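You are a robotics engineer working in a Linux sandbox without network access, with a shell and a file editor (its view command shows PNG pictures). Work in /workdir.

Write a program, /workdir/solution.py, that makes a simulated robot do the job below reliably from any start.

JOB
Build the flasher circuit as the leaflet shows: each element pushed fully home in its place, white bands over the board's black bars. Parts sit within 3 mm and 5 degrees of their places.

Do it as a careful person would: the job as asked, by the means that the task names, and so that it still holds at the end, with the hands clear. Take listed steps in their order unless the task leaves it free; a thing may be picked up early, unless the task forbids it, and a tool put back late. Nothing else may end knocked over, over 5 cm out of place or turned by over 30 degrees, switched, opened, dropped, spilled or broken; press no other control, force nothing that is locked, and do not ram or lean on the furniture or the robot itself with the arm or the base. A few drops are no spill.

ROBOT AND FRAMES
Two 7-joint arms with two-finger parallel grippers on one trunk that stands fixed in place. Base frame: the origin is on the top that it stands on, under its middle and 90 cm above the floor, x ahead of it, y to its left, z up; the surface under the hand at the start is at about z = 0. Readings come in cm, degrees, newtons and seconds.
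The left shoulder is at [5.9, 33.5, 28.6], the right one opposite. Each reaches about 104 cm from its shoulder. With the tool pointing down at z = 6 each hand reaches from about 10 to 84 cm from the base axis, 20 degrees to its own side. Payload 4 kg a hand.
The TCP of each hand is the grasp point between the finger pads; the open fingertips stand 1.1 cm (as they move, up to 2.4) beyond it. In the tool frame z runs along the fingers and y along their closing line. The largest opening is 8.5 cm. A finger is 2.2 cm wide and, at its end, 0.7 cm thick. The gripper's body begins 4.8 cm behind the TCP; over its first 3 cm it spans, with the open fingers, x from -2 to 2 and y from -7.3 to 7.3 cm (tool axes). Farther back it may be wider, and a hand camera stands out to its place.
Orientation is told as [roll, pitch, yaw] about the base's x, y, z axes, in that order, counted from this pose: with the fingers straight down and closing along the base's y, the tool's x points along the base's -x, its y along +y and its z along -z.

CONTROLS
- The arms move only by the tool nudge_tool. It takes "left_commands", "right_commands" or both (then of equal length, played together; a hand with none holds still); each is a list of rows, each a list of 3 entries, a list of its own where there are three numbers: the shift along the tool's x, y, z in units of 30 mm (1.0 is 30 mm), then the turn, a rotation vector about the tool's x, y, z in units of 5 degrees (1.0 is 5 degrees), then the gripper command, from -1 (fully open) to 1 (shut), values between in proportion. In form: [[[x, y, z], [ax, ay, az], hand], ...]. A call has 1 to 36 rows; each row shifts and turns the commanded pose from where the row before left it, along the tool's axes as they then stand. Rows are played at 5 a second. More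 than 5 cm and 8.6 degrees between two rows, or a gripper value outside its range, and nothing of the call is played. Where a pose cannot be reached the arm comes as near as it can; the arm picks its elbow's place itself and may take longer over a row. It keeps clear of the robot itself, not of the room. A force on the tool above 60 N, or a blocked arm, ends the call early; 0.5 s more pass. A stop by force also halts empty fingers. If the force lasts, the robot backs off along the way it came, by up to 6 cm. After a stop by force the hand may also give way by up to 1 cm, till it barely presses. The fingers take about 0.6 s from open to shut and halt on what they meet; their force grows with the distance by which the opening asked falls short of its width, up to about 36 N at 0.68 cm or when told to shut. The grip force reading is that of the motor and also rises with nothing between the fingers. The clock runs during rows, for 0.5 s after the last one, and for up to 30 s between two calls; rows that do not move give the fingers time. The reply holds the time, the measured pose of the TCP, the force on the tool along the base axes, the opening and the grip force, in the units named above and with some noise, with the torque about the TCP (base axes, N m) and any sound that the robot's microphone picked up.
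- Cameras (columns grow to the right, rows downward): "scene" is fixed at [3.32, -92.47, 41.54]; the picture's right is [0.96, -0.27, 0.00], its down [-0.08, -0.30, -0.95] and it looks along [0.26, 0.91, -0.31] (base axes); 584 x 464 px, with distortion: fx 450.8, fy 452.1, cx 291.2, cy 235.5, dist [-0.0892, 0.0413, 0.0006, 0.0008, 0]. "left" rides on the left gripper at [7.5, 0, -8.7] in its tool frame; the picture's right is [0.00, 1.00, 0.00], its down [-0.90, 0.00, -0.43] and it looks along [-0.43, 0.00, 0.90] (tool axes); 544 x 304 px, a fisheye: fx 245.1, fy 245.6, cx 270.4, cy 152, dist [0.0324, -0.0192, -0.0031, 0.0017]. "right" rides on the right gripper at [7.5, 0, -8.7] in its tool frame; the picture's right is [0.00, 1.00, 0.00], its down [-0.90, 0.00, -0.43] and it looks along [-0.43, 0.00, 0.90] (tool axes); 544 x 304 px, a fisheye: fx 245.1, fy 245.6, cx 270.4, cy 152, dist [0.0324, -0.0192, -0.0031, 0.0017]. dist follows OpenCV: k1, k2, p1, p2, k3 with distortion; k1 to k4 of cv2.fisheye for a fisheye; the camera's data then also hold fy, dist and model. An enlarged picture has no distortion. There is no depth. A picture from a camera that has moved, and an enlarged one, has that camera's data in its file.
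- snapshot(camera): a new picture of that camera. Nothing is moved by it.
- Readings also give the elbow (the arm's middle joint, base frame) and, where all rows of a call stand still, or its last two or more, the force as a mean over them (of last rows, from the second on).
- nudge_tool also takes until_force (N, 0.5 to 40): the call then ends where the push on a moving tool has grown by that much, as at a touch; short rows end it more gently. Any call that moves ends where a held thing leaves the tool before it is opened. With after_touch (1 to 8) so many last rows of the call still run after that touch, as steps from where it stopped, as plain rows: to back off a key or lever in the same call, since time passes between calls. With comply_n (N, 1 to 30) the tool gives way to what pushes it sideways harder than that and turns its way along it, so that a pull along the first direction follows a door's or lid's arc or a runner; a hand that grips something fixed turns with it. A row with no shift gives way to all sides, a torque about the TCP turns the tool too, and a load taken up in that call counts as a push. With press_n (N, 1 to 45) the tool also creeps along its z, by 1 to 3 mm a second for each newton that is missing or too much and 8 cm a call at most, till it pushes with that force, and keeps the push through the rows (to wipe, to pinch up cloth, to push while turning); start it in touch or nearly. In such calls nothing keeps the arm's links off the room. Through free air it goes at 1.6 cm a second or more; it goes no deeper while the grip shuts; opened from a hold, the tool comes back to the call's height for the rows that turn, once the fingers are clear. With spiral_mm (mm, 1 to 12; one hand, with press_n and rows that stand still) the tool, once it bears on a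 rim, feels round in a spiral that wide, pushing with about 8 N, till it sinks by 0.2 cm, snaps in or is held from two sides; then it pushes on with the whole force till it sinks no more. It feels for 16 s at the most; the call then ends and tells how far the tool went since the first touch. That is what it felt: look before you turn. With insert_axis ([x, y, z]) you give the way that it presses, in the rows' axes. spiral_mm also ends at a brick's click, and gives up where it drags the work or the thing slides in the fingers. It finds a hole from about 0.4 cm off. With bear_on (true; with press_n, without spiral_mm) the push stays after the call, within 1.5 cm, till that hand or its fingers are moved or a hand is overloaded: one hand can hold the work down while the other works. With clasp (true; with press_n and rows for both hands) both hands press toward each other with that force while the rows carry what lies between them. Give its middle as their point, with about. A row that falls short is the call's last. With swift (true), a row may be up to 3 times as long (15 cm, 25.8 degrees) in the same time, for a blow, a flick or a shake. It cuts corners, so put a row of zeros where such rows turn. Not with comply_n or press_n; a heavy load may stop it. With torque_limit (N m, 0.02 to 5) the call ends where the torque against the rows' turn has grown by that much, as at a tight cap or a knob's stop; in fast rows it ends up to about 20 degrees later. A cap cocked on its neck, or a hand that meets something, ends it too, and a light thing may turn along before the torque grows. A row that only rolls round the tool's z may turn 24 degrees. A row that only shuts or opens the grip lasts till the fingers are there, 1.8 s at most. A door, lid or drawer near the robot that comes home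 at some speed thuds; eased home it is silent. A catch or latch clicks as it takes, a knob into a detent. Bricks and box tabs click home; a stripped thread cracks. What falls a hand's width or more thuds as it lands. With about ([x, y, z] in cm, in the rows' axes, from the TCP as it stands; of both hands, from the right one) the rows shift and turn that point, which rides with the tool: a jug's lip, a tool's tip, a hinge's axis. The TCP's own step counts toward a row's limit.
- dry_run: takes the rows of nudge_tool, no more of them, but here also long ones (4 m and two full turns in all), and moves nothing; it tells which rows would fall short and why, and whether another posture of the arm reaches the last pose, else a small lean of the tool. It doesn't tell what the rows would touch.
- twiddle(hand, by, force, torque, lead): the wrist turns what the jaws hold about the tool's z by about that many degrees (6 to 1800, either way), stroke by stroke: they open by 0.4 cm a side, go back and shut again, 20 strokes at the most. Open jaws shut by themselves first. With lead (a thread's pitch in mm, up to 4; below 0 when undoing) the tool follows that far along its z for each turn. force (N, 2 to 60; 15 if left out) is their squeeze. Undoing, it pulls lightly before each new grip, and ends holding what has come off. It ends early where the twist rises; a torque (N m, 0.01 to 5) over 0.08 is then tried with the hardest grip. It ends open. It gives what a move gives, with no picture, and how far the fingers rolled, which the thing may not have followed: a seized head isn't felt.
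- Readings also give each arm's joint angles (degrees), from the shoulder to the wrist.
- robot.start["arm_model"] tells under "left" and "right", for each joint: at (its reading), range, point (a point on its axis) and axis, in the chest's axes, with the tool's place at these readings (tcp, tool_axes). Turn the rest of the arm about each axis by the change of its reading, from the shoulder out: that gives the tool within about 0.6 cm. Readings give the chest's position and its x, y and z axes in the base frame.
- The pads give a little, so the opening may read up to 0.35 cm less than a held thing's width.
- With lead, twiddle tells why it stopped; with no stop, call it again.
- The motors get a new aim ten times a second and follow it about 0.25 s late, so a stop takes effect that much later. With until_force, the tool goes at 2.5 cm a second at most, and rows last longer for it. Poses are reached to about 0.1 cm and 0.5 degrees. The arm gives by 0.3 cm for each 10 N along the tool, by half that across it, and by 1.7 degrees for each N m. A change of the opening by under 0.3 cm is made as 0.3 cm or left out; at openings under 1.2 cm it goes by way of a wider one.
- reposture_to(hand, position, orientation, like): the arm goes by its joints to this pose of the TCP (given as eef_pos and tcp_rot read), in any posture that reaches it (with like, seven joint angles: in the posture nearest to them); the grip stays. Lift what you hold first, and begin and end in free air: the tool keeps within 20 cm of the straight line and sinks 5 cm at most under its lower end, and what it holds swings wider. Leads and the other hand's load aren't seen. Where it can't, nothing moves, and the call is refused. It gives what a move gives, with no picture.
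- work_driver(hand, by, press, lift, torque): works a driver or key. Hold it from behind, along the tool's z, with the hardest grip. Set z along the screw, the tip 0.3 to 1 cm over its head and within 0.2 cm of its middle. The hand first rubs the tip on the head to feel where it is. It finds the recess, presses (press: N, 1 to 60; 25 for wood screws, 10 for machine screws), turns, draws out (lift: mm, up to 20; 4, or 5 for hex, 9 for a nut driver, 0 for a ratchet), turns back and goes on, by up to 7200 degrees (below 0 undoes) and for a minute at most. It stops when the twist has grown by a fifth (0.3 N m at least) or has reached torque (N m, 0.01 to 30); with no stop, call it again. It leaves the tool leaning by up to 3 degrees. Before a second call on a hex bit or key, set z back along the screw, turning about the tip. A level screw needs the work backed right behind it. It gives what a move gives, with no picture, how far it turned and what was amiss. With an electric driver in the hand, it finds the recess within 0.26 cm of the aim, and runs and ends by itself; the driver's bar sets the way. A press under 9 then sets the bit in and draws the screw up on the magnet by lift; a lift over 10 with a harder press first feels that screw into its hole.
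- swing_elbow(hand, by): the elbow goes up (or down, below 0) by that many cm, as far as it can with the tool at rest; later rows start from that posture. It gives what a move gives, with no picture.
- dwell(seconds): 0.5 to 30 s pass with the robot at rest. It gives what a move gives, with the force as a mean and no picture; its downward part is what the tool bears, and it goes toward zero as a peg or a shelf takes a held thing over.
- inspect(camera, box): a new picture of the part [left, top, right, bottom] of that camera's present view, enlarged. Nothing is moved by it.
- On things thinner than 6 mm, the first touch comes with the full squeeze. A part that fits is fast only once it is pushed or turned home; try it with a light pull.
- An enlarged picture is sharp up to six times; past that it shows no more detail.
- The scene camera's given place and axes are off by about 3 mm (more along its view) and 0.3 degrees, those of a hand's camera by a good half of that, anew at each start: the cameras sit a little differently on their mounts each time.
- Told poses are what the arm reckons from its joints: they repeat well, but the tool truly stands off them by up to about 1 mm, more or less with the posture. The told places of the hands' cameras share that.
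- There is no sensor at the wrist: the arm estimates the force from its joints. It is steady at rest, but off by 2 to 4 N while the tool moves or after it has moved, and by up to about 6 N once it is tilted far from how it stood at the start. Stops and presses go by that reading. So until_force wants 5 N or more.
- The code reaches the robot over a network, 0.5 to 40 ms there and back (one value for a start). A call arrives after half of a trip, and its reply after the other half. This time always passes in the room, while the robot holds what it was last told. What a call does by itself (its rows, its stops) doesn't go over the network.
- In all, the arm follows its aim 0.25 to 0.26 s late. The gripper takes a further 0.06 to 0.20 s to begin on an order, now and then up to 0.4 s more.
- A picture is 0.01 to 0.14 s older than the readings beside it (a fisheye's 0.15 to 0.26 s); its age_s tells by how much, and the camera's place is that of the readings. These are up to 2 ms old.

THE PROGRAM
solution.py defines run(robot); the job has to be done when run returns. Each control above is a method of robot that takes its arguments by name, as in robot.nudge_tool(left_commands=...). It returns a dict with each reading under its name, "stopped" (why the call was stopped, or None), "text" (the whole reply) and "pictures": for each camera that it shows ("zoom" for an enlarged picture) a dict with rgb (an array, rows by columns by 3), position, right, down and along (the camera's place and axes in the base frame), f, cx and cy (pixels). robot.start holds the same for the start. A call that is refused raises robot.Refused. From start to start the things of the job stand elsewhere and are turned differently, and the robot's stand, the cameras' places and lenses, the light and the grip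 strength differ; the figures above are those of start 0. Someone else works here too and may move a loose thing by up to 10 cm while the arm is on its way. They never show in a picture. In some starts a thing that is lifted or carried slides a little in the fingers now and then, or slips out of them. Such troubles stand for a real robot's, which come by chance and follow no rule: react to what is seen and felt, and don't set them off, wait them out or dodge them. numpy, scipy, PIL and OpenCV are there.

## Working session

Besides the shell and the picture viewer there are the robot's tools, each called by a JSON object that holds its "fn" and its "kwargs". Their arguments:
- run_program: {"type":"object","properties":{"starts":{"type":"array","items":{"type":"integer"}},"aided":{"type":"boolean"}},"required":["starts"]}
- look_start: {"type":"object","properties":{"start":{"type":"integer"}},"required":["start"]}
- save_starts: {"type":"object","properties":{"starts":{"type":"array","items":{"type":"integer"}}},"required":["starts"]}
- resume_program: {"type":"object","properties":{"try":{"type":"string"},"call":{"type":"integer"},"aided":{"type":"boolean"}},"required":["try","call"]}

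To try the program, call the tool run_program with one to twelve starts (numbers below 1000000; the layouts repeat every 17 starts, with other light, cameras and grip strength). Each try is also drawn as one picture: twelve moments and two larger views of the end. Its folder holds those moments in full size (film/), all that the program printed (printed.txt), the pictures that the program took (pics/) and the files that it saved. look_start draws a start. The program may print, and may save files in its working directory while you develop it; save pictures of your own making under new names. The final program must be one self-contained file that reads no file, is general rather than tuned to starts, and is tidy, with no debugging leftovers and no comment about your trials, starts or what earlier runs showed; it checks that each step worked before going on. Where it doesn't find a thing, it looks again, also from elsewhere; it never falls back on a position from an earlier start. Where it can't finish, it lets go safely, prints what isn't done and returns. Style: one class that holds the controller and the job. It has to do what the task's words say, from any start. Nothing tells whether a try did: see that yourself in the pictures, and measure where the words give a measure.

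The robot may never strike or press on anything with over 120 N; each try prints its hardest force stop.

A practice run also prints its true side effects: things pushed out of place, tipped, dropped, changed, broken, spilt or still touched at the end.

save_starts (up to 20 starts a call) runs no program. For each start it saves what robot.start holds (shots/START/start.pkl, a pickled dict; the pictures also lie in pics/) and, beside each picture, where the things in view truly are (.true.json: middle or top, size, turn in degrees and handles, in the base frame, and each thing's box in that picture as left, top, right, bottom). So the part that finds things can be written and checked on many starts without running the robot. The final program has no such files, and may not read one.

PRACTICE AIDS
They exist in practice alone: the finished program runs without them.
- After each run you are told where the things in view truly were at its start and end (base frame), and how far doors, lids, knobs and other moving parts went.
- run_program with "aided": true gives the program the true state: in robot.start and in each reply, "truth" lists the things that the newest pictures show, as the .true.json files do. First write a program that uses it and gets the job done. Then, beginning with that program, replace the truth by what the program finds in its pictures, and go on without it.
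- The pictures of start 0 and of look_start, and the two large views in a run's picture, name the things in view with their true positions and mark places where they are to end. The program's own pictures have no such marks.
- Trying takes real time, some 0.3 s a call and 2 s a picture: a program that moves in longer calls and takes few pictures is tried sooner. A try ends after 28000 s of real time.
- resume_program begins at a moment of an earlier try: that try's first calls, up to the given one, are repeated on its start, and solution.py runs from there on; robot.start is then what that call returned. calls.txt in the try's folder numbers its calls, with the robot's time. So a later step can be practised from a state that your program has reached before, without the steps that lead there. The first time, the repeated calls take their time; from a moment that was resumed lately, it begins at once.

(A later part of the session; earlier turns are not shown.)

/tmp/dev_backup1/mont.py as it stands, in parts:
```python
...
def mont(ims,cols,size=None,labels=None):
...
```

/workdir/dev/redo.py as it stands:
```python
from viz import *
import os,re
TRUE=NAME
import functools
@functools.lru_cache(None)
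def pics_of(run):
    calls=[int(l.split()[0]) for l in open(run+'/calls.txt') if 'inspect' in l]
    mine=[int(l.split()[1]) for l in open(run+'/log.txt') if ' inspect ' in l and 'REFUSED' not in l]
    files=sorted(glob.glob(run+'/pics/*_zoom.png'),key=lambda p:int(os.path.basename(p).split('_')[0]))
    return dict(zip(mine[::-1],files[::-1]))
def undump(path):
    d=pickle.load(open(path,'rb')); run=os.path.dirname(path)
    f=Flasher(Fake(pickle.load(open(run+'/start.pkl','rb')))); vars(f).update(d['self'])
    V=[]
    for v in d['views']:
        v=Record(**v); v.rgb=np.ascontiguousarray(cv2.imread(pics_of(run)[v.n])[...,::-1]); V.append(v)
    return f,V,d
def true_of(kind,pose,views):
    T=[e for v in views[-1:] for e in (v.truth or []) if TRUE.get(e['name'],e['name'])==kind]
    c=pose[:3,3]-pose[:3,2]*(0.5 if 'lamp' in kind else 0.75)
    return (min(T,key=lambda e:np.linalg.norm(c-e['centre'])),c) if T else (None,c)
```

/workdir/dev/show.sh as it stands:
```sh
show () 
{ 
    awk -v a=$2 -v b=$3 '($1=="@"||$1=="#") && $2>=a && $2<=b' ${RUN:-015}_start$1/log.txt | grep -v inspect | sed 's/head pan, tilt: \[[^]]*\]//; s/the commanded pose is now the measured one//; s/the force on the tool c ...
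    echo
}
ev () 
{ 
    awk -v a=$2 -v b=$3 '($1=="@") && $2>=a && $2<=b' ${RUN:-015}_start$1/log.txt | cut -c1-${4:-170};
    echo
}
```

```bash
cd /workdir; cat dev/p5_scene.py; ls runs/015_start56/pics | sed -n 60,100p
```

```text
    # ---- what stands on the table ----

    def from_above(self, views, points, read):
        """The mean of what the views show at points of the room, and whether any of them sees each."""
        total, count = np.zeros((2,) + points.shape[:-1], np.float32)
        for view in views:
            small, shown = self.labelled(view), self.in_sight(view, points)
            total[shown] += sample(np.float32(read(small)), self.project(small, points[shown]))
            count += shown
        return total / np.maximum(count, 1), count > 0

    def find_fixtures(self, views):
        """Finds the racks, the other kit's tray, the leaflets and the walls."""
        step, floor = 0.5, self.board @ shift(z=-BOARD[2])
        xs, ys = np.arange(-30, 30, step), np.arange(-56, 62, step)
        grid = carry(floor, np.stack(np.meshgrid(xs, ys, [0.0], indexing="ij"), -1)[:, :, 0])
        wood, _ = self.from_above(views, grid + 1.5 * UP, lambda small: small.labels == NAMES.index("wood"))
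        table, _ = self.from_above(views, grid, lambda small: small.labels == NAMES.index("table"))
        bright, seen = self.from_above(views, grid, lambda small: small.tones[..., 2])

        self.slabs, fixtures = [], []
        for kind in ("tray", "rack", "rack"):
            half, options = HALF[kind], []
            for spin in np.radians(np.arange(-40, 41, 5)):
                window = np.mgrid[-18:18.1:step, -18:18.1:step].transpose(1, 2, 0) @ turn(z=spin)[:2, :2]
                beyond = (np.abs(window) - half[:2]).max(-1)
                inner, outer = np.abs(beyond + 1) < 1, np.abs(beyond - 1) < 1
                match = cv2.filter2D(wood, -1, inner / inner.sum() - outer / outer.sum(), borderType=cv2.BORDER_CONSTANT)
                row, column = np.unravel_index(match.argmax(), match.shape)
                options.append((match.max(), floor @ shift(xs[row], ys[column], half[2]) @ turn(z=spin)))
            merit, pose = max(options, key=lambda option: option[0])
            if merit > 0.5:
                patches = self.patches(views, kind, pose[:3, 3], [self.board_box()], detail=10.0, most=8)
                pose = self.polish(patches, kind, pose, (0.3, 0.3, 0, 0, 0, 0.03), count=50)[0]
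                wood[distance_to([(pose, half)], grid) < 1] = 0
                self.slabs.append((pose, half))
                if kind == "tray":
                    fixtures += [block(pose, (-13.2, -6.6, 0), (13.2, 4.4, 5.2)), block(pose, (-14, -60, 0), (14, -1.5, 14))]

        rise = np.clip(np.roll(bright, -1, 0) - np.roll(bright, 1, 0), -0.1, 0.25) * seen * np.roll(seen, -1, 0)
        row = np.where(xs > BOARD[0] / 2 + 2, rise[:, np.abs(ys) < BOARD[1] / 2].mean(1), -1).argmax()
        edge = np.pad((rise[row - 1:row + 2].max(0) - 0.12) * seen[row], int(LEAFLET[1] / step))
        for _ in range(2):
            match = ndimage.uniform_filter1d(edge, int(LEAFLET[1] / step), mode="constant")
            middle = ys[0] - LEAFLET[1] + step * match.argmax()
            if match.max() > 0.01:
                frame = floor @ shift(xs[row] - step / 2, middle) @ turn(y=LEAFLET_LEAN)
                fixtures.append(block(frame, (0, -LEAFLET[1] / 2 - 0.7, 0), (12, LEAFLET[1] / 2 + 0.7, LEAFLET[2])))
                edge[np.abs(np.arange(len(edge)) - match.argmax()) * step < LEAFLET[1] / 2 + 3] = -0.1
        self.fixtures = self.slabs + fixtures + [block(floor, (xs[row] + LEAFLET[0], -199, 0), (199, 199, 199))]

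        bare = (np.median(table[np.abs(xs) < 15], 0) > 0.6) | (ys < 42)
        self.wall = max(46.0, grid[len(xs) // 2, np.argmin(np.r_[bare[:-1], False]), 1] - 1.0)

    def bodies(self):
        return [(part.pose, HALF[part.kind]) for part in self.parts]

    def supports(self):
        """The boxes on top of which an element may lie."""
        return self.slabs + [self.board_box()] + [(part.pose, HALF[part.kind]) for part in self.parts if part.seated]

    def tall_things(self):
        return [box for box in self.room() if box[0][2, 3] + box[1][2] > 3]

    def blobs(self, view):
        """Where a view shows patches of an element's colour and about its size: kinds and middles."""
        small, found = self.labelled(view), []
        for kind in KINDS:
            mask = (small.labels == NAMES.index(kind)).astype(np.uint8)
            for part in self.parts:
                if part.seated and part.kind == kind:
                    self.blot(small, mask, carry(part.pose, corners_of(HALF[kind] + 0.15)))
            density = small.f / length(view.eye - self.ground(small, small.middle, 1.5))
            brush = np.ones((max(2, int(0.4 * density)),) * 2, np.uint8)
            mask = cv2.morphologyEx(cv2.morphologyEx(mask, cv2.MORPH_CLOSE, brush), cv2.MORPH_OPEN, brush)
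            for contour in cv2.findContours(mask, cv2.RETR_EXTERNAL, cv2.CHAIN_APPROX_SIMPLE)[0]:
                outline = self.ground(small, cv2.convexHull(contour)[:, 0].astype(float), 1.7)[:, :2].astype(np.float32)
                area = cv2.contourArea(outline) / HALF[kind].prod() ** (2 / 3)
                if 1.4 < area < 16:
                    point = np.r_[cv2.minAreaRect(outline)[0], 1.7]
                    sight = point + np.outer(np.arange(0, 6, 0.25), (view.eye - point) / (view.eye[2] - point[2]))
                    clear = distance_to(self.supports(), sight - 1.6 * UP) > 0
                    point = sight[len(clear) - np.argmin(np.r_[clear[::-1], False]) if clear[-1] else 0]
                    if point[0] > 0 and not hidden_by(self.tall_things(), view.eye, point[None])[0]:
                        found.append(Record(kind=kind, point=point, eye=view.eye))
        return found

    def identify(self, kind, views, point, known=None):
        """The element that the views show near a point, of a given kind or of one that is easily taken for it."""
        found, seated = [], [(part.pose, HALF[part.kind]) for part in self.parts if part.seated]
        for name in [kind] + [rival for family in LOOK_ALIKE if kind in family for rival in family if rival != kind]:
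            wanted = any(place.kind == name and place.part is None for place in self.places)
            part = self.fit(name, views, point, known) if wanted and all(merit < 0.88 for _, merit in found) else None
            if part is not None and distance_to(seated, carry(part.pose, corners_of(HALF[name] - 0.5))).min() > 0:
                found.append((part, part.merit + 0.03 * (name == kind)))
        part = best_of(found)[0] if found else None
        return part if part is not None and part.merit > 0.48 else None

    def recognise(self, views, near=None, within=99.0):
        """Renews the list of loose elements, for all of the table or within a distance of a point."""
        def concerned(point):
            return near is None or length((point - near)[:2]) < within

        def renewed(part):
            point = part.pose[None, :3, 3]
            return not part.seated and concerned(point[0]) and any(self.in_sight(view, point, 30)[0] for view in views)

        self.parts = [part for part in self.parts if not renewed(part)]
        blobs = [blob for view in views for blob in self.blobs(view) if concerned(blob.point)]
        points, kinds = np.reshape([blob.point for blob in blobs], (-1, 3)), np.array([blob.kind for blob in blobs])
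        together = (length(points[:, None] - points) < 1.7) & (kinds[:, None] == kinds)
        open_ones = (distance_to(self.bodies(), points) > 0.4) & (distance_to(self.tall_things(), points) > 0.3)
        found = []
        while open_ones.any():
            group = together[((together & open_ones).sum(1) * open_ones).argmax()] & open_ones
            open_ones &= ~group
            part = self.identify(str(kinds[group][0]), views, np.median(points[group], 0))
            if part is not None and distance_to(self.tall_things(), part.pose[None, :3, 3])[0] > 0.6:
                found.append(part)
                if part.merit > 0.7:
                    open_ones &= distance_to([(part.pose, HALF[part.kind])], points) > 0.5
        for part in sorted(found, key=lambda part: -part.merit):
            point = part.pose[:3, 3]
            if self.missing(part.kind):
                credible = part.merit > 0.62 or all(length(point - phantom) > 2.5 for phantom in self.phantoms)
            else:
                credible = part.merit > 0.7 and any(other.kind == part.kind and not other.seated for other in self.parts)
            if credible and distance_to(self.bodies(), point[None])[0] > 0.4:
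                self.parts.append(part)

    def missing(self, kind):
        """Whether fewer elements of a kind are known than the circuit has."""
        known = self.parts + [part for part in self.held.values() if part is not None]
        return sum(part.kind == kind for part in known) < sum(place.kind == kind for place in self.places)

    # ---- looking round ----

    def spot(self, ahead, left, height=0.0):
        """A point told by the board's axes and its height over the table."""
        return carry(self.board, np.array([[ahead, left, height - BOARD[2]]]))[0]

    def heading(self):
        return np.arctan2(self.board[1, 0], self.board[0, 0])

    def scan(self, hand, height=42.0):
        """Pictures of all of the table on a hand's side."""
        views, side = [], SIDE[hand]
        for ahead, aside in ((-14, 4), (-10, 28), (14, 28), (14, 4)):
            eye = self.spot(ahead, side * aside, height)
            eye[1] = min(eye[1], self.wall - 11)
            for reach in (-12, 10):
                target = self.spot(ahead + reach, side * aside + 4 * (side * aside > 10))
                views += self.look(hand, eye, target, WIDE_BOXES, headings=self.heading() + np.array([0, np.pi]))
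        self.park(hand)
        return views

    def read_bars(self, views):
        """Turns the frame of each banded element's place so that its x points to the black bar."""
        bar = np.array(list(itertools.product((BAR - 0.1, BAR + 0.1), (-0.6, -0.4, 0.4, 0.6), (0,))))
        for place in self.places:
            points = carry(self.board @ place.frame, np.vstack([bar, -bar]))
            seen = [sample(self.grey(view), self.project(view, points)).reshape(2, -1).mean(1)
                    for view in views if self.in_sight(view, points).all()]
            if place.kind in BANDED and np.median([np.log(ahead / behind) for ahead, behind in seen] or [0]) > 0:
                place.frame = place.frame @ turn(z=np.pi)

    def survey(self):
        """Finds the board, calibrates the cameras on it, and finds everything on the table."""
        for hand in HANDS[::-1]:
            self.park(OTHER[hand])
            views = [self.find_board(hand)]
            if views[0] is not None:
                break
        else:
            return False
        for hand in HANDS[::-1]:
            self.park(OTHER[hand])
            for quarter, (ahead, aside) in enumerate(((-2, 3), (0, 2), (2, 3))):
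                views += self.look(hand, self.spot(ahead, SIDE[hand] * aside, 22), self.spot(0, SIDE[hand] * 3, BOARD[2]),
                                   radius=9, headings=[self.heading() + np.pi - quarter * np.pi / 2])
            views += self.scan(hand)
        self.calibrate(views)
        self.balance(views)
        self.read_bars(views)
        self.find_fixtures(views)
        self.recognise(views)
        return True

    def look_round(self, point, height, radius, count=3):
        """Pictures of a point from several sides, by the hand that is nearer to it or else by the other."""
        views = []
        for hand in sorted(HANDS, key=lambda hand: -SIDE[hand] * point[1]):
            self.park(OTHER[hand])
            for angle in self.random.uniform(0, 2 * np.pi) + np.arange(5) * 2.4:
                eye = np.r_[point[:2], 0] + height * np.array([0.3 * np.cos(angle), 0.3 * np.sin(angle), 1])
                eye[:2] = np.clip(eye[:2], (13, -99), (99, self.wall - 8))
                views += self.look(hand, eye, point, radius=radius)
                if len(views) == count:
                    return views
        return views

    def search(self, point, within=14.0):
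        """Looks round a point and renews what is known to lie there."""
        point = np.r_[point[:2], 1.0]
        self.recognise(self.look_round(point, 19.0 + within, within + 2), point, within)

    def look_over(self):
        """Looks over the whole table anew."""
        views, height = [], self.random.uniform(36, 44)
        for hand in HANDS:
            self.park(OTHER[hand])
            views += self.scan(hand, height)
        if len(views) > 20:
            self.find_fixtures(views)
        self.recognise(views)
057_zoom.png
064_zoom.json
064_zoom.png
065_zoom.json
065_zoom.png
071_zoom.json
071_zoom.png
072_zoom.json
072_zoom.png
074_zoom.json
074_zoom.png
075_zoom.json
075_zoom.png
077_zoom.json
077_zoom.png
078_zoom.json
078_zoom.png
081_zoom.json
081_zoom.png
082_zoom.json
082_zoom.png
088_zoom.json
088_zoom.png
091_zoom.json
091_zoom.png
104_zoom.json
104_zoom.png
106_zoom.json
106_zoom.png
109_zoom.json
109_zoom.png
114_zoom.json
114_zoom.png
116_zoom.json
116_zoom.png
125_zoom.json
125_zoom.png
128_zoom.json
128_zoom.png
130_zoom.json
130_zoom.png
```

```bash
cd /workdir/dev; cat > /tmp/v1.py <<'E'
from redo import *
P=pics_of('../runs/015_start56')
ims=[cv2.resize(cv2.imread(P[n]),(330,330)) for n in (85,88,90,94,96,104,121,127) if n in P]
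print(sorted(k for k in P if 80<k<130))
mont(ims,'/tmp/a.png',4) if False else cv2.imwrite('/tmp/a.png',np.vstack([np.hstack((ims+[ims[0]*0]*8)[i:i+4]) for i in (0,4)]))
E
PYTHONPATH=. OMP_NUM_THREADS=1 python /tmp/v1.py
```

```text
Traceback (most recent call last):
  File "/tmp/v1.py", line 1, in <module>
    from redo import *
  File "/workdir/dev/redo.py", line 1, in <module>
    from viz import *
  File "/workdir/dev/viz.py", line 1, in <module>
    from load import *
  File "/workdir/dev/load.py", line 2, in <module>
    import pickle,numpy as np,cv2,time
ModuleNotFoundError: No module named 'cv2'
```

View /tmp/a.png

```text
The path /tmp/a.png does not exist. Please provide a valid path.
```

```bash
cd /workdir/dev; echo $PYTHONPATH; cp /tmp/v1.py v1.py; OMP_NUM_THREADS=1 python v1.py
```

```text
[86, 88, 90, 94, 96, 104, 106, 108, 110, 121, 125, 127]
```

View /tmp/a.png

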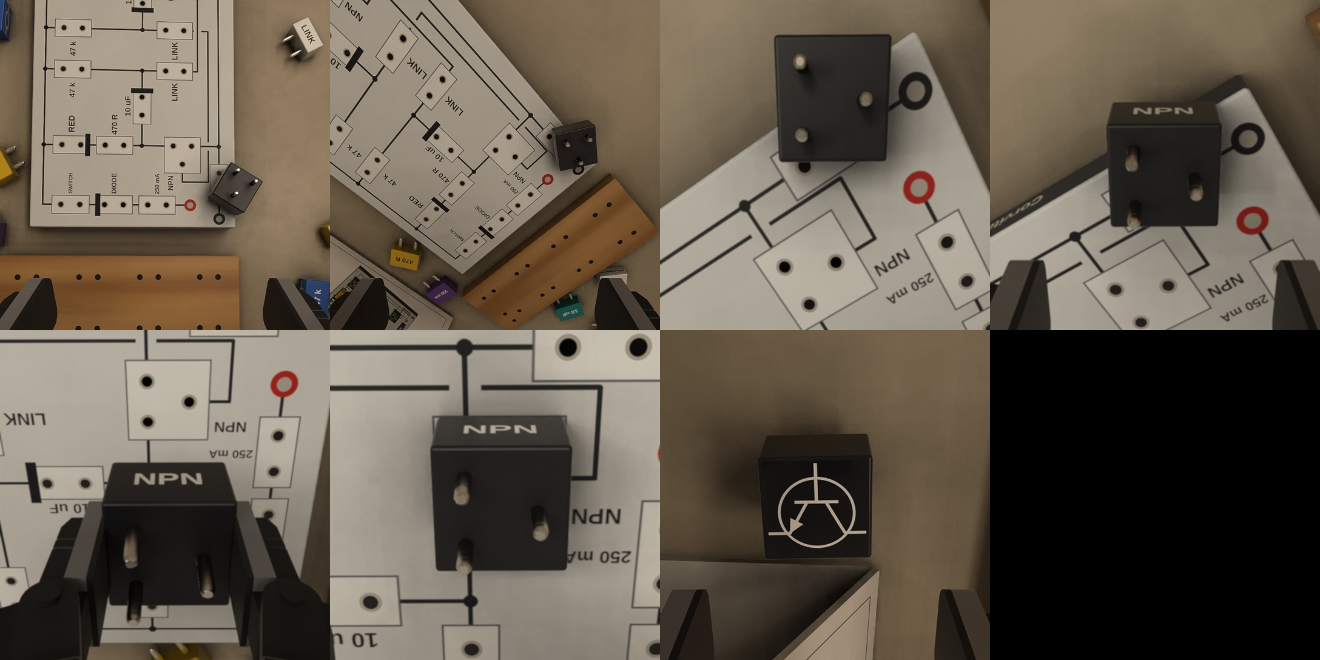

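```bash
cd /workdir/runs; . ../dev/show.sh; for s in 64 51 38; do echo == $s; grep -n "judge\|plug_in" 015_start$s/log.txt | awk '/plug_in True False/ || (/judge/ && ($(NF-2)+0 < -0.12 || $(NF-3)+0 < -0.12 || $5!="home"))' | cut -c1-150; done; echo; grep -c "plug_in True False" 01[2-5]_start*/log.txt | grep -v ":0"; grep -h "plug_in True" 01[2-5]_start*/log.txt | awk '{print $5,$6}' | sort | uniq -c
```

```text
== 64
321:@ 265 t506 judge home m 0.80 h 0.28 turn 2.33 err [ 0.11 -0.06 -0.3 ] tilt 0/1
1254:@ 980 t1808 judge home m 0.91 h 0.28 turn 2.30 err [ 0.11 -0.06 -0.3 ] tilt 0/1
== 51
143:@ 124 t219 plug_in True False
145:@ 125 t219 judge high m 1.00 h 0.47 turn 1.20 err [ 0.2  -0.03 -0.4 ] tilt 0/1
153:@ 132 t229 judge high m 1.21 h 0.38 turn 1.38 err [ 0.2  -0.03 -0.4 ] tilt 0/1
253:@ 210 t394 plug_in True False
255:@ 211 t394 judge high m 0.93 h 0.83 turn 2.34 err [ 0.11 -0.12 -0.7 ] tilt 0/1
263:@ 218 t407 judge high m 0.99 h 0.69 turn 2.41 err [ 0.11 -0.12 -0.7 ] tilt 0/1
779:@ 616 t1107 judge home m 1.01 h -0.13 turn 2.32 err [ 0.34  0.14 -0.25] tilt 0/1
1071:@ 837 t1505 judge gone m 0.60 h -0.26 turn 1.00 err [0.19 0.09 0.  ] tilt 0/1
1201:@ 935 t1693 judge home m 0.98 h 0.19 turn 2.46 err [ 0.34  0.14 -0.25] tilt 0/0
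== 38
627:@ 493 t866 judge home m 0.99 h -0.28 turn 2.32 err [ 0.49  0.13 -0.15] tilt 0/1
1098:@ 857 t1560 plug_in True False
1100:@ 858 t1560 judge high m 1.02 h 0.58 turn 1.00 err [ 0.16  0.07 -0.6 ] tilt 0/1
1108:@ 865 t1578 judge high m 0.99 h 0.58 turn 1.00 err [ 0.16  0.07 -0.6 ] tilt 0/1
1137:@ 886 t1624 judge home m 0.89 h 0.09 turn 2.43 err [ 0.49  0.13 -0.15] tilt 0/1

013_start44/log.txt:1
014_start43/log.txt:1
015_start38/log.txt:1
015_start51/log.txt:2
015_start52/log.txt:2
015_start56/log.txt:2
015_start57/log.txt:1
015_start58/log.txt:1
015_start59/log.txt:1
     12 True False
    383 True True
```

```bash
cd /workdir; cat dev/p1_arm.py
```

```text
    # ---- readings and kinematics ----

    def tool(self, hand):
        rotation = Rotation.from_euler("xyz", self.state[hand + "_tcp_rot"], degrees=True).as_matrix()
        return pose_of(rotation @ DOWN, self.state[hand + "_eef_pos"])

    def joints(self, hand):
        return np.radians(self.state[hand + "_joint angles"])

    def gap(self, hand):
        return self.state[hand + "_finger_gap"]

    def force(self, hand):
        return np.array(self.state[hand + "_wrist_force"])

    def holding(self, hand):
        """Whether the fingers are still as far apart as the element in them is wide."""
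        return self.held[hand] is not None and -0.55 < self.gap(hand) - self.held[hand].width < 0.3

    def read_arm(self, hand):
        model = self.state["arm_model"][hand]
        chest = pose_of(np.transpose(self.state["chest axes"]), self.state["chest position"])
        axes = unit(np.array(model["axis"]) @ chest[:3, :3].T)
        cross = np.cross(np.eye(3), axes[:, None])
        tool = pose_of(Rotation.from_matrix(np.transpose(model["tool_axes"])).as_matrix(), model["tcp"])
        low, high = np.radians(model["range"]).T
        return Record(at=np.radians(model["at"]), points=carry(chest, np.array(model["point"])), axes=axes,
                      cross=cross, square=cross @ cross, tool=chest @ tool, low=low, high=high)

    def forward(self, hand, angles):
        """Tool poses, joint places and joint axes for a stack of postures."""
        arm = self.arm[hand]
        change = (np.atleast_2d(angles) - arm.at)[..., None, None]
        turns = np.eye(3) + np.sin(change) * arm.cross + (1 - np.cos(change)) * arm.square
        rotation, offset = np.eye(3), np.zeros((len(turns), 3))
        points, axes = np.empty((2, len(turns), 7, 3))
        for joint in range(7):
            points[:, joint], axes[:, joint] = rotation @ arm.points[joint] + offset, rotation @ arm.axes[joint]
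            rotation = rotation @ turns[:, joint]
            offset = points[:, joint] - rotation @ arm.points[joint]
        return pose_of(rotation, offset) @ arm.tool, points, axes

    def reach(self, hand, goals, angles, rounds, spare=None):
        """Postures that reach the goals by the least joint motion, and by how much each still misses."""
        arm, angles = self.arm[hand], np.atleast_2d(angles)
        for index in range(rounds + 1):
            tools, points, axes = self.forward(hand, angles)
            spin = Rotation.from_matrix(goals[..., :3, :3] @ np.swapaxes(tools[:, :3, :3], 1, 2)).as_rotvec()
            error = np.hstack([(goals[..., :3, 3] - tools[:, :3, 3]) / 30, spin])
            if index == rounds or np.abs(error).max() < 1e-3:
                break
            lever = np.concatenate([np.cross(axes, tools[:, None, :3, 3] - points) / 30, axes], 2)
            normal = np.swapaxes(lever, 1, 2) @ lever + 1e-3 * np.eye(6)
            step = (lever @ np.linalg.solve(normal, error[..., None]))[..., 0]
            angles = angles + step * np.minimum(1, 0.5 / (np.abs(step).max(1, keepdims=True) + 1e-9))
            if spare is not None:
                angles = np.clip(angles, arm.low + spare, arm.high - spare)
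        return angles, length(error)

    def follow(self, hand, angles, poses):
        """The postures through which rows along these poses take the arm, and whether it can keep to them."""
        arm, angles = self.arm[hand], np.atleast_2d(angles)
        track, fine = [], np.ones(len(angles), bool)
        for pose in poses:
            moved, miss = self.reach(hand, pose, angles, 3)
            fine &= (miss < 4e-3) & (np.abs(moved - angles).max(1) < 0.4)
            fine &= ((moved > arm.low + 0.05) & (moved < arm.high - 0.05)).all(1)
            angles = moved
            track.append(moved)
        return np.stack(track, 1), fine

    # ---- the robot's shape and the room ----

    @staticmethod
    def tip(gap):
        """How far the fingertips stand beyond the TCP."""
        return np.interp(gap, [0, 1.7, 2.5, 3.6, 4.7, 6.4, 8.5], [2.38, 2.4, 2.37, 2.28, 2.14, 1.8, 1.12])

    def hand_boxes(self, gap):
        """The gripper in its tool frame: both pads first, then the rest of the fingers, the body and camera."""
        tip, inner, frame = self.tip(gap), gap / 2, np.eye(4)
        finger = [(1.1, 0.0, 0.73, 3.75, 0.0), (0.8, 0.7, 1.35, 3.9, 0.68), (0.8, 1.3, 1.9, 3.9, 2.0),
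                  (1.5, 0.0, 3.1, 5.4, 3.7), (1.9, -0.3, 3.1 + (3.9 - inner) / 2, 7.3, 5.4)]
        boxes = [block(frame, (-wide, side * (inner + near), tip - back), (wide, side * (inner + far), tip - front))
                 for wide, near, far, back, front in finger for side in (-1, 1)]
        return boxes + [block(frame, low, high) for low, high in (
            ((-2, -7, -9), (2, 7, -4.8)), ((-3.8, -3.8, -14.5), (3.8, 3.8, -7.8)),
            ((-5.6, -2.2, -10.5), (-2, 2.2, -6.5)), ((6.0, -2.2, -12), (10, 2.2, -8.3)))]

    def hand_points(self, gap):
        """Points over the gripper's outside, close together on the fingers."""
        gap = round(gap, 1)
        if gap not in self.outlines:
            points = []
            for index, (pose, half) in enumerate(self.hand_boxes(gap)):
                counts = np.ceil(2 * half / (0.4 if index < 4 else 0.8 if index < 8 else 1.8)).astype(int) + 1
                grid = np.stack(np.meshgrid(*(np.linspace(-1, 1, n) for n in counts)), -1).reshape(-1, 3)
                outside = (np.abs(grid[:, :2]).max(1) == 1) | (grid[:, 2] == 1)
                points.append(carry(pose, grid[outside] * half))
            self.outlines[gap] = np.vstack(points)
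        return self.outlines[gap]

    def hand_clearance(self, tool, gap, boxes, fingers_only=False):
        """How far the gripper keeps from some boxes."""
        points = self.hand_points(gap)
        return distance_to(boxes, carry(tool, points[points[:, 2] > -2.0] if fingers_only else points)).min()

    def spheres(self, hand, angles, gap=None):
        """Balls that cover the arm (the first twelve), the hand and what it holds: middles and radii."""
        tools, points, _ = self.forward(hand, angles)
        gap = self.gap(hand) if gap is None else gap
        links = [(1, 3, 0.3, 5.5), (1, 3, 0.55, 5.5), (1, 3, 0.8, 6.0), (1, 3, 1.0, 7.0), (3, 5, 0.25, 6.0),
                 (3, 5, 0.5, 5.0), (3, 5, 0.75, 5.0), (3, 5, 1.0, 5.8), (5, 6, 0.35, 4.8), (5, 6, 0.7, 4.4)]
        middles = np.stack([points[:, a] + share * (points[:, b] - points[:, a]) for a, b, share, _ in links], 1)
        balls = [(5.0, -2.2, -16.0, 3.5), (5.0, 2.2, -16.0, 3.5), (0, 0, -14.5, 4.4), (0, 0, -9.5, 4.2),
                 (8.0, 0, -10.0, 2.8), (-4.0, 0, -8.7, 2.8), (0, 0, -6.3, 2.6)]
        for side in (-1, 1):
            inner, tip = side * gap / 2, self.tip(gap)
            balls += [(0, side * 4.9, -6.6, 2.6), (0, inner + side * 1.6, tip - 4.8, 2.1),
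                      (0, inner + side * 0.7, tip - 2.6, 1.4), (0, inner + side * 0.5, tip - 0.9, 1.3)]
        part = self.held[hand]
        if part is not None:
            balls += [(*carry(part.in_hand, np.array([[0, 0, -0.5]]))[0], 2.6 + 0.5 * (part.kind == "transistor"))]
        balls = np.array(balls)
        return np.concatenate([middles, carry(tools, balls[:, :3])], 1), np.r_[[link[3] for link in links], balls[:, 3]]

    @staticmethod
    def part_boxes(kind, pose):
        """An element's body, then its pins."""
        half = HALF[kind]
        return [(pose, half)] + [(pose @ shift(x, y, -half[2] - PIN_LENGTH / 2),
                                  np.array([PIN_RADIUS, PIN_RADIUS, PIN_LENGTH / 2])) for x, y in PINS[kind]]

    def robot_boxes(self):
        """The robot's mast and the columns that its arms stand on."""
        boxes = [block(np.eye(4), (-10, -4.6, 0), (5.2, 4.6, 10.5)),
                 block(turn(y=-0.1), (-6, -2.8, 0), (2.5, 2.8, 120))]
        for hand, spin in itertools.product(HANDS, np.arange(4) * np.pi / 4):
            boxes.append(block(shift(*self.arm[hand].points[0, :2]) @ turn(z=spin), (-4.8, -2, 0), (4.8, 2, 22)))
        return boxes

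    def board_box(self):
        return block(self.board, BOARD * (-0.5, -0.5, -1), BOARD * (0.5, 0.5, 0))

    def room(self):
        """What stands still, the table first. Until it has been looked at, the table counts as laden."""
        frame = np.eye(4)
        boxes = [block(frame, (-99, -199, -9), (199, 199, 0)), block(frame, (-99, self.wall, 0), (199, 199, 199)),
                 block(frame, (-99, -199, 0), (-9, 199, 199))] + self.robot_boxes()
        if self.fixtures is None:
            return boxes + [block(frame, (x, -199, 0), (199, 199, z)) for x, z in ((12, 9), (58, 27), (66, 199))]
        return boxes + [self.board_box()] + self.fixtures

    def obstacles(self, near=None, within=20.0, without=None):
        """The room and the elements that lie in it, or those of them that come near a point."""
        boxes = self.room()
        for part in self.parts:
            if part is not without:
                boxes += self.part_boxes(part.kind, part.pose)
        return boxes if near is None else [box for box in boxes if distance_to([box], near) < within]

    def clearance(self, hand, angles, arm_only=False):
        """For each posture, how far the arm keeps from the room, from itself and from the other arm."""
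        angles = np.atleast_2d(angles)
        middles, radii = self.spheres(hand, angles)
        boxes = self.room() + [(pose @ shift(z=-0.6), half + (0, 0, 0.9)) for pose, half in self.bodies()]
        count = 12 if arm_only else len(radii)
        clear = (distance_to(boxes, middles[:, :count]) - radii[:count]).min(1)
        own = np.concatenate([middles[:, :3], self.arm[hand].points[[1]] - [[0, 0, 0], [0, 0, 8]]
                              + np.zeros((len(angles), 1, 1))], 1)
        clear = np.minimum(clear, (length(middles[:, 7:, None] - own[:, None]) - radii[7:, None] - 5.5).min((1, 2)))
        others, sizes = self.spheres(OTHER[hand], self.joints(OTHER[hand]))
        apart = length(middles[:, :, None] - others[:, None]) - radii[:, None] - sizes
        if arm_only:
            apart[:, 12:, 12:] = 99.0
        shoulder = self.arm[OTHER[hand]].points[1] - [[0, 0, 0], [0, 0, 8]]
        beside = length(middles[:, :, None] - shoulder) - radii[:, None] - 6.5
        return np.minimum(clear, np.minimum(apart.min((1, 2)), beside.min((1, 2))))

    # ---- moving ----

    def play(self, hand, poses, rest=0, **options):
        """Rows through the poses, then some that stand still. Tells whether the call ran to its end."""
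        rows, last = [], self.aim[hand]
        for pose in poses:
            for step in between(last, pose, 4.9, np.radians(8.5)):
                move = inverse(last) @ step
                spin = Rotation.from_matrix(move[:3, :3]).as_rotvec(degrees=True)
                rows.append([(move[:3, 3] / 3).tolist(), (spin / 5).tolist(), self.grip[hand]])
                last = step
        rows += [[[0, 0, 0], [0, 0, 0], self.grip[hand]]] * rest
        for first in range(0, len(rows), 36):
            self.state = self.robot.nudge_tool(**{hand + "_commands": rows[first:first + 36]}, **options)
            if self.state["stopped"]:
                break
        miss = inverse(last) @ self.tool(hand)
        astray = 0.0 if length(self.force(hand)) > 12 else max(length(miss[:3, 3]), 15 * angle_of(miss))
        self.aim[hand] = self.tool(hand) if self.state["stopped"] or astray > 0.45 or "press_n" in options else last
        return not self.state["stopped"] and astray < 1.0

    def line(self, hand, goal, step=4.5, **options):
        return self.play(hand, between(self.aim[hand], goal, step), **options)

    def settle(self, hand, goal, within=0.04, rounds=3):
        """Small corrections until the measured pose is the goal."""
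        for _ in range(rounds):
            miss = inverse(self.tool(hand)) @ goal
            if length(miss[:3, 3]) < within and angle_of(miss) < 0.005:
                break
            self.play(hand, [self.aim[hand] @ miss], rest=1)

    def set_gap(self, hand, gap):
        """Opens the fingers to a width; a width of zero shuts them on whatever is there."""
        self.grip[hand] = float(np.clip(1 - gap / 4.25, -1, 1))
        self.play(hand, [], rest=1)
        if gap > 0 and abs(self.gap(hand) - gap) > 0.35:
            self.play(hand, [], rest=3)

    def repose(self, hand, angles):
        """One move by the joints."""
        goal = self.forward(hand, angles)[0][0]
        with warnings.catch_warnings():
            warnings.simplefilter("ignore")
            orientation = Rotation.from_matrix(goal[:3, :3] @ DOWN).as_euler("xyz", degrees=True)
        try:
            self.state = self.robot.reposture_to(hand=hand, position=goal[:3, 3].tolist(),
                                                 orientation=orientation.tolist(), like=np.degrees(angles).tolist())
        except self.robot.Refused:
            return False
        done = not self.state["stopped"] and length(self.tool(hand)[:3, 3] - goal[:3, 3]) < 1.0
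        self.aim[hand] = goal if done else self.tool(hand)
        return done

    def strain(self, hand, angles):
        """How awkward each posture is: elbow swung aside, joints near their ends, far from where the arm is."""
        arm = self.arm[hand]
        spare = np.minimum(angles - arm.low, arm.high - angles)
        odd = 0.8 * angles[:, 2] ** 2 + 3 * np.minimum(angles[:, 1] + 0.15, 0) ** 2
        odd += 4 * np.minimum(angles[:, 5] - 0.3, 0) ** 2 + 6 * (np.minimum(spare - 0.3, 0) ** 2).sum(1)
        return odd + 0.35 * np.abs(angles - self.joints(hand)).max(1)

    def seeds(self, hand, count):
        """Postures from which to search: the present one, then common ones."""
        spread = self.random.normal(size=(count, 7)) * (0.6, 0.2, 0.5, 0.2, 0.6, 0.3, 0)
        common = np.radians([20, 25, 0, 95, 0, 65, 0]) + spread
        common[:, 6] = np.linspace(-2.4, 2.4, count)
        common[0] = self.joints(hand)
        return common

    def postures(self, hand, goal, then=(), close=False, count=24):
        """Good postures at a goal from which rows along the poses in then can be played, the best first."""
        angles, miss = self.reach(hand, goal, self.seeds(hand, count), 25, spare=0.1)
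        angles = angles[miss < 3e-3]
        if len(angles):
            clear = self.clearance(hand, angles, arm_only=close)
            cost = self.strain(hand, angles) + 0.3 * np.maximum(3 - clear, 0)
            angles = angles[np.argsort(cost)][clear[np.argsort(cost)] > 0.6]
        return angles[self.can_go_on(hand, angles, then)] if len(angles) else angles

    def can_go_on(self, hand, angles, then):
        if not len(then):
            return np.ones(len(angles), bool)
        track, fine = self.follow(hand, angles, then)
        clear = self.clearance(hand, track.reshape(-1, 7), arm_only=True).reshape(track.shape[:2])
        return fine & (clear.min(1) > 0.4)

    def passable(self, hand, track):
        """Whether postures along a way keep clear, or at its ends at least as clear as the ends themselves."""
        clear = self.clearance(hand, track.reshape(-1, 7)).reshape(track.shape[:-1])
        ramp = np.linspace(0, 4, clear.shape[-1])
        needed = np.minimum(1.2, np.minimum(clear[..., :1] - 0.3 + ramp, clear[..., -1:] - 0.3 + ramp[::-1]))
        return (clear > needed).all(-1)

    def ways(self, hand, goal):
        """Ways by the joints to a posture, as lists of the postures at their bends."""
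        start = self.joints(hand)
        steps = int(np.abs(goal - start).max() / 0.12) + 6
        if self.passable(hand, np.linspace(start, goal, steps)):
            yield [start, goal]
        arm = self.arm[hand]
        for spread in (0.2, 0.4, 0.7):
            share = self.random.uniform(0.2, 0.8, (40, 1))
            bends = start + share * (goal - start) + self.random.normal(size=(40, 7)) * spread
            bends[:, 1] -= spread / 2
            bends = np.clip(bends, arm.low + 0.15, arm.high - 0.15)
            bends = bends[self.clearance(hand, bends) > 2.5]
            for bend in bends[np.argsort(np.abs(bends - start).max(1) + np.abs(bends - goal).max(1))][:12]:
                if self.passable(hand, np.vstack([np.linspace(start, bend, steps), np.linspace(bend, goal, steps)])):
                    yield [start, bend, goal]

    def rows_for(self, hand, way, goal, then):
        """Poses along a way, if rows through them leave the arm clear and in nearly the planned posture."""
        dense = np.vstack([np.linspace(a, b, 80) for a, b in zip(way, way[1:])])
        tools = self.forward(hand, dense)[0]
        moves = inverse(tools[:-1]) @ tools[1:]
        paces = np.maximum(length(moves[:, :3, 3]) / 4.2, angle_of(moves) / np.radians(7.5))
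        gone = np.r_[0, np.cumsum(np.maximum(paces, np.abs(np.diff(dense, axis=0)).max(1) / 0.2))]
        marks = np.linspace(0, gone[-1], int(gone[-1]) + 2)[1:]
        poses = self.forward(hand, np.stack([np.interp(marks, gone, column) for column in dense.T], 1))[0]
        poses[-1] = goal
        track, fine = self.follow(hand, way[0], poses)
        end = track[:, -1]
        if fine[0] and self.strain(hand, end)[0] < self.strain(hand, way[-1][None])[0] + 0.5:
            if self.clearance(hand, end, arm_only=True)[0] > 0.6 and self.can_go_on(hand, end, then)[0]:
                if self.passable(hand, np.vstack([way[0], track[0]])):
                    return poses
        return None

    def travel(self, hand, goal, then=(), postures=None):
        """Takes the tool through free air to a goal. Tells whether it got there, with whatever it carries."""
        if self.held[hand] is not None and not self.holding(hand):
            return False
        postures = self.postures(hand, goal, then) if postures is None else postures
        for angles in postures[:4]:
            for way in itertools.islice(self.ways(hand, angles), 2):
                poses = self.rows_for(hand, way, goal, then)
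                if poses is not None:
                    self.play(hand, poses, rest=2)
                else:
                    all(self.repose(hand, stop) for a, b in zip(way, way[1:])
                        for stop in np.linspace(a, b, int(np.abs(b - a).max() / 1.6) + 2)[1:])
                if self.held[hand] is not None and not self.holding(hand):
                    return False
                if self.state["stopped"]:
                    self.back_off(hand, way[0])
                    return False
                miss = inverse(goal) @ self.aim[hand]
                if length(miss[:3, 3]) < 3 and angle_of(miss) < 0.2:
                    if poses is not None and np.allclose(miss, np.eye(4), atol=1e-4) or self.line(hand, goal, rest=2):
                        return self.held[hand] is None or self.holding(hand)
                if np.abs(self.joints(hand) - way[0]).max() > 0.02:
                    break
        return False

    def back_off(self, hand, start):
        """After meeting something, goes a little way back toward the posture that the move began in."""
        way = start - self.joints(hand)
        steps = self.joints(hand) + np.linspace(0, min(1.0, 0.3 / (np.abs(way).max() + 1e-6)), 5)[1:, None] * way
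        self.play(hand, self.forward(hand, steps)[0])

    def park(self, hand):
        """Takes a hand to its own side, unless it is there already: high up if it is empty, else low."""
        spots = [(44, 0, 42, np.pi), (38, 6, 42, np.pi), (36, 1, 36, np.pi / 2)]
        if self.held[hand] is not None:
            spots = [(36, 4, 16, np.pi / 2), (40, 6, 20, np.pi), (36, 1, 26, np.pi / 2)]
        aside = 30 if self.fixtures is None else max(30, 37 + SIDE[hand] * self.board[1, 3])
        goals = [shift(x, SIDE[hand] * (aside - y), z) @ turn(z=spin) @ pose_of(DOWN) for x, y, z, spin in spots]
        if any(length(self.tool(hand)[:3, 3] - goal[:3, 3]) < 1 for goal in goals):
            return True
        if any(self.travel(hand, goal) for goal in goals):
            return True
        if self.tool(hand)[2, 3] < 40:
            self.line(hand, shift(z=8) @ self.aim[hand], step=1.0, until_force=2 * TOUCH)
        return any(self.travel(hand, goal) for goal in goals)
```

```bash
cd /workdir/runs; . ../dev/show.sh; show 64 250 266 330; show 51 600 617 330; show 38 478 494 330
```

```text
  # 250 nud r 5  t466.0 [32.01, -7.01, 19.93] [0.1, -45.0, 89.9] F [0.6, 0.4, -0.6] gap 5.17 [ -1  16 -11 135 -69  45 -42] 
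  # 251 nud r 17  t470.0 [43.95, -38.57, 42.12] [-0.1, 0.1, 179.9] F [-1.5, 0.0, -1.2] gap 5.17 [-12  10  -4  75   1  95   8] 
@ 251 t470 hand_over True
  # 252 nud l 21  t474.7 [29.11, -0.78, 11.94] [0.0, -0.2, -90.4] F [1.4, -1.5, -0.3] gap 1.72 [  78   30   31  110  -21   46 -124] 
@ 253 t475 gauge True 1 m 0.76 top 0.79 turn 2.28 moved [-0.13  0.1  -0.1 ] [-0.   0.1 -0. ] err [ 0.21 -0.03  0.01] tilt 0/1
@ 253 t475 socket [ 0.07 -0.04 -0.  ]
  # 254 nud l 2  t475.7 [29.06, 1.4, 10.09] [0.0, -0.2, -90.4] F [0.9, -1.2, -0.3] gap 1.72 [  75   30   30  115  -23   41 -121] 
  # 255 nud l 6 {'until_force': 8.0} t477.4 [29.08, 1.32, 7.75] [0.0, -0.2, -90.4] F [0.5, -1.1, 0.2] gap 1.72 [  74   32   28  116  -25   37 -119] 
  # 256 nud l 2  t478.4 [29.03, 1.43, 7.87] [0.0, -0.2, -89.9] F [0.4, -1.6, -1.6] gap 1.68 [  74   32   28  116  -25   37 -119] 
  # 257 nud l 2  t479.3 [28.92, 1.44, 7.87] [0.0, -0.2, -89.9] F [0.3, -2.0, -0.6] gap 1.68 [  74   32   28  116  -25   37 -119] 
  # 258 nud l 8 {'until_force': 8.0} t481.8 [29.01, 1.49, 6.64] [0.1, 0.1, -90.2] F [0.8, -1.1, 2.2] gap 1.68 [  73   34   27  117  -26   35 -118] stopped in row 8 (left hand): the force on the tool changed by as much as was asked; the commanded pose now lies on the row's line, as far along as the tool got
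  # 259 nud l 4 {'press_n': 12, 'spiral_mm': 4} t498.7 [28.94, 1.49, 6.11] [0.4, 0.1, -92.1] F [7.0, 2.4, 6.5] gap 1.72 [  73   34   27  117  -26   34 -116] the left tool went since the first touch: [-0.04, 0.01, -0.51]
@ 259 t499 feel_in True spiral h 0.47
  # 260 nud l 12 {'until_force': 31.5} t500.7 [28.96, 1.44, 5.78] [0.4, 0.1, -91.7] F [-0.1, -3.2, -4.7] gap 1.72 [  73   35   26  117  -27   34 -116] heard: snap | stopped in row 8 (left hand): the force on the tool changed by as much as was asked; the commanded pose now lies on the row's line, as far along as the tool got
  # 261 nud l 1  t502.1 [28.94, 1.44, 6.08] [0.4, 0.1, -92.2] F [-0.2, -1.0, -1.9] gap 2.28 [  73   34   27  117  -26   34 -116] 
  # 262 nud l 4  t503.5 [29.0, 1.47, 9.51] [0.4, 0.0, -92.2] F [0.3, -1.9, -0.9] gap 2.28 [  76   30   30  116  -23   40 -119] 
  # 263 nud l 1  t504.6 [29.0, 1.47, 9.5] [0.4, 0.0, -92.2] F [0.3, -0.9, -0.9] gap 6.01 [  76   30   30  116  -23   40 -119] 
  # 264 nud l 3  t505.7 [28.94, 1.48, 14.04] [0.5, 0.0, -92.2] F [0.0, -2.1, -0.8] gap 6.01 [  78   25   33  113  -18   47 -123] 
@ 264 t506 plug_in True True
@ 265 t506 judge home m 0.80 h 0.28 turn 2.33 err [ 0.11 -0.06 -0.3 ] tilt 0/1
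  # 266 nud l 15  t509.3 [44.39, 35.25, 42.28] [-0.1, -0.2, 179.5] F [0.3, -1.9, 0.3] gap 6.01 [18 10 27 75 -4 96  9] 

  # 600 nud l 1  t1064.9 [31.96, 1.28, 14.33] [-0.1, -45.0, -89.9] F [-1.6, 2.3, 3.1] gap 5.15 [  5  28 -20 136 -93  32 -23] 
  # 601 nud l 4  t1066.2 [31.99, 6.91, 19.95] [0.0, -45.0, -89.9] F [-3.0, 2.2, 3.2] gap 5.15 [ -4  16 -16 135 -68  43 -43] 
  # 602 nud l 17  t1070.1 [43.99, 30.45, 42.07] [0.0, -0.2, 179.9] F [0.5, 2.3, 0.8] gap 5.15 [ -6  10 -12  75   2  96  -6] 
@ 602 t1070 hand_over True
  # 603 nud r 27  t1076.1 [43.2, -19.63, 12.01] [-0.3, -0.1, 0.1] F [-1.2, -0.6, -0.8] gap 1.66 [ 26  26   9 112  -5  42 166] 
@ 604 t1076 gauge True 1 m 0.86 top 0.69 turn 2.13 moved [-0.09  0.03 -0.03] [ 0.  -0.7 -0. ] err [0.07 0.09 0.01] tilt 1/1
@ 604 t1076 socket [ 0.02  0.16 -0.  ]
  # 605 nud r 2  t1077.1 [41.04, -19.57, 10.24] [-0.2, -0.7, 0.1] F [-0.8, 1.8, 0.6] gap 1.66 [ 24  26   3 118  -2  36 161] 
  # 606 nud r 6 {'until_force': 8.0} t1078.8 [41.06, -19.57, 7.94] [-0.2, -0.7, 0.1] F [-1.2, 0.8, 0.5] gap 1.66 [ 21  29   0 119   1  32 158] 
  # 607 nud r 2  t1079.8 [41.03, -19.48, 7.92] [-0.1, -1.2, 0.1] F [0.0, 0.2, -0.3] gap 1.66 [ 21  29   0 119   1  31 158] 
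  # 608 nud r 2  t1080.7 [41.05, -19.58, 8.03] [0.4, -1.1, 0.2] F [-0.6, 0.4, -1.8] gap 1.66 [ 20  29  -1 119   1  31 158] 
  # 609 nud r 8 {'until_force': 8.0} t1083.1 [41.0, -19.56, 6.76] [0.4, -1.1, 0.2] F [-1.0, 0.8, 1.6] gap 1.66 [ 19  30  -2 120   3  29 157] stopped in row 8 (right hand): the force on the tool changed by as much as was asked; the commanded pose now lies on the row's line, as far along as the tool got
  # 610 nud r 4 {'press_n': 12, 'spiral_mm': 4} t1100.0 [41.03, -19.68, 6.16] [0.1, -0.5, -2.3] F [2.8, -5.6, 6.4] gap 1.73 [ 17  32  -5 119   6  29 151] the right tool went since the first touch: [0.0, -0.12, -0.56]
@ 610 t1100 feel_in True spiral h 0.41
  # 611 nud r 11 {'until_force': 31.6} t1102.0 [40.83, -19.74, 5.86] [-0.2, -0.3, -2.1] F [-3.2, -2.9, -6.8] gap 1.73 [ 17  32  -5 120   6  29 151] heard: snap | stopped in row 7 (right hand): the force on the tool changed by as much as was asked; the commanded pose now lies on the row's line, as far along as the tool got
  # 612 nud r 1  t1103.3 [40.8, -19.72, 5.87] [-0.2, -0.3, -2.0] F [-0.9, -0.8, -0.7] gap 2.27 [ 17  32  -5 120   6  29 151] 
  # 613 nud r 4  t1104.6 [40.94, -19.67, 9.6] [-0.1, -0.8, -2.5] F [-1.7, -0.7, -1.2] gap 2.27 [ 16  27  -7 118   6  35 151] 
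  # 614 nud r 1  t1105.7 [40.94, -19.67, 9.6] [-0.1, -0.8, -2.5] F [-1.9, -0.7, -1.1] gap 6.02 [ 16  27  -7 118   6  35 151] 
  # 615 nud r 3  t1106.8 [40.94, -19.67, 14.12] [-0.1, -0.6, -2.4] F [0.4, -1.3, -1.3] gap 6.02 [ 15  22  -8 115   5  43 152] 
@ 615 t1107 plug_in True True
@ 616 t1107 judge home m 1.01 h -0.13 turn 2.32 err [ 0.34  0.14 -0.25] tilt 0/1
  # 617 nud r 26  t1112.7 [43.84, -43.58, 42.16] [-0.1, 0.5, 179.8] F [-1.0, -0.2, -0.9] gap 6.02 [ 9 11 32 74 -6 96 22] 
@ 617 t1113 FILL 9 red lamp cpu 37
@ 617 t1113 plan [16.57 -4.78  0.85] right pass cost 1.2 open 5.0 lean 0

  # 478 nud l 17  t826.5 [43.96, 30.49, 42.03] [-0.1, 0.0, -180.0] F [-0.1, 0.0, -0.9] gap 5.17 [ 9  9  6 76 -1 95 -2] 
@ 478 t826 hand_over True
  # 479 rep r 0  t832.5 [37.71, -7.29, 13.93] [7.6, 19.9, -68.8] F [-0.1, 0.8, 1.9] gap 1.68 [ 24  22   0 121 -36  34 115] 
  # 480 rep r 0  t835.5 [43.18, -19.73, 11.97] [-0.2, 0.1, -0.1] F [-1.3, 0.7, 2.2] gap 1.68 [ 15  26  -6 112   4  42 156] 
  # 481 nud r 3  t836.6 [43.17, -19.68, 11.96] [-0.2, 0.1, -0.1] F [-1.0, 1.2, 2.0] gap 1.68 [ 15  26  -6 112   4  42 156] 
@ 482 t837 gauge True 1 m 0.88 top 0.68 turn 2.13 moved [0.03 0.06 0.14] [ 0.  -1.2 -0. ] err [0.05 0.07 0.09] tilt 1/0
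@ 482 t837 socket [-0.07  0.08 -0.  ]
  # 483 nud r 2  t837.6 [41.12, -19.63, 10.44] [-0.1, -1.2, 0.2] F [-0.8, 0.5, 1.2] gap 1.68 [ 17  26  -6 118   5  36 154] 
  # 484 nud r 6 {'until_force': 8.0} t839.3 [41.1, -19.68, 8.08] [-0.1, -1.2, 0.2] F [-0.1, 0.1, 1.5] gap 1.68 [ 17  29  -6 119   6  32 153] 
  # 485 nud r 2  t840.2 [41.11, -19.67, 8.1] [-0.1, -1.2, 0.2] F [0.0, 0.2, 1.5] gap 1.68 [ 17  29  -6 119   6  32 153] 
  # 486 nud r 8 {'until_force': 8.0} t842.2 [41.06, -19.64, 7.29] [-0.1, -1.2, 0.2] F [0.3, 0.5, 1.6] gap 1.68 [ 17  30  -6 119   7  30 153] stopped in row 8 (right hand): the force on the tool changed by as much as was asked; the commanded pose now lies on the row's line, as far along as the tool got
  # 487 nud r 4 {'press_n': 12, 'spiral_mm': 4} t859.5 [40.96, -19.72, 6.38] [0.0, -0.8, -2.4] F [6.1, -0.1, 7.4] gap 1.72 [ 15  31  -8 120   9  29 148] the right tool went since the first touch: [-0.05, -0.08, -0.6]
@ 487 t860 feel_in True spiral h 0.46
  # 488 nud r 12 {'until_force': 30.6} t861.4 [40.78, -19.82, 6.06] [-0.2, -0.8, -2.1] F [-2.2, -1.7, 1.9] gap 1.72 [ 15  32  -8 120  10  28 147] heard: snap | stopped in row 7 (right hand): the force on the tool changed by as much as was asked; the commanded pose now lies on the row's line, as far along as the tool got
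  # 489 nud r 1  t862.8 [40.93, -19.71, 6.39] [0.2, -0.9, -2.6] F [-0.4, 0.2, -0.3] gap 2.29 [ 15  31  -8 120   9  29 148] 
  # 490 nud r 4  t864.1 [40.89, -19.71, 9.85] [0.2, -0.9, -2.6] F [-0.1, -1.2, 1.6] gap 2.29 [ 13  27 -10 118   8  35 148] 
  # 491 nud r 1  t865.2 [40.9, -19.71, 9.85] [0.2, -0.9, -2.6] F [-0.1, -1.4, 1.6] gap 6.01 [ 13  27 -10 118   8  35 148] 
  # 492 nud r 3  t866.3 [40.87, -19.72, 14.38] [0.2, -0.9, -2.6] F [0.0, 0.8, 1.3] gap 6.01 [ 11  22 -12 115   7  43 150] 
@ 492 t866 plug_in True True
@ 493 t866 judge home m 0.99 h -0.28 turn 2.32 err [ 0.49  0.13 -0.15] tilt 0/1
  # 494 nud r 26  t872.1 [43.83, -43.5, 42.23] [-0.2, 0.2, 179.6] F [0.1, 1.1, 2.6] gap 6.01 [ 8 11 31 74 -6 96 22] 
@ 494 t872 FILL 9 red lamp cpu 34
```

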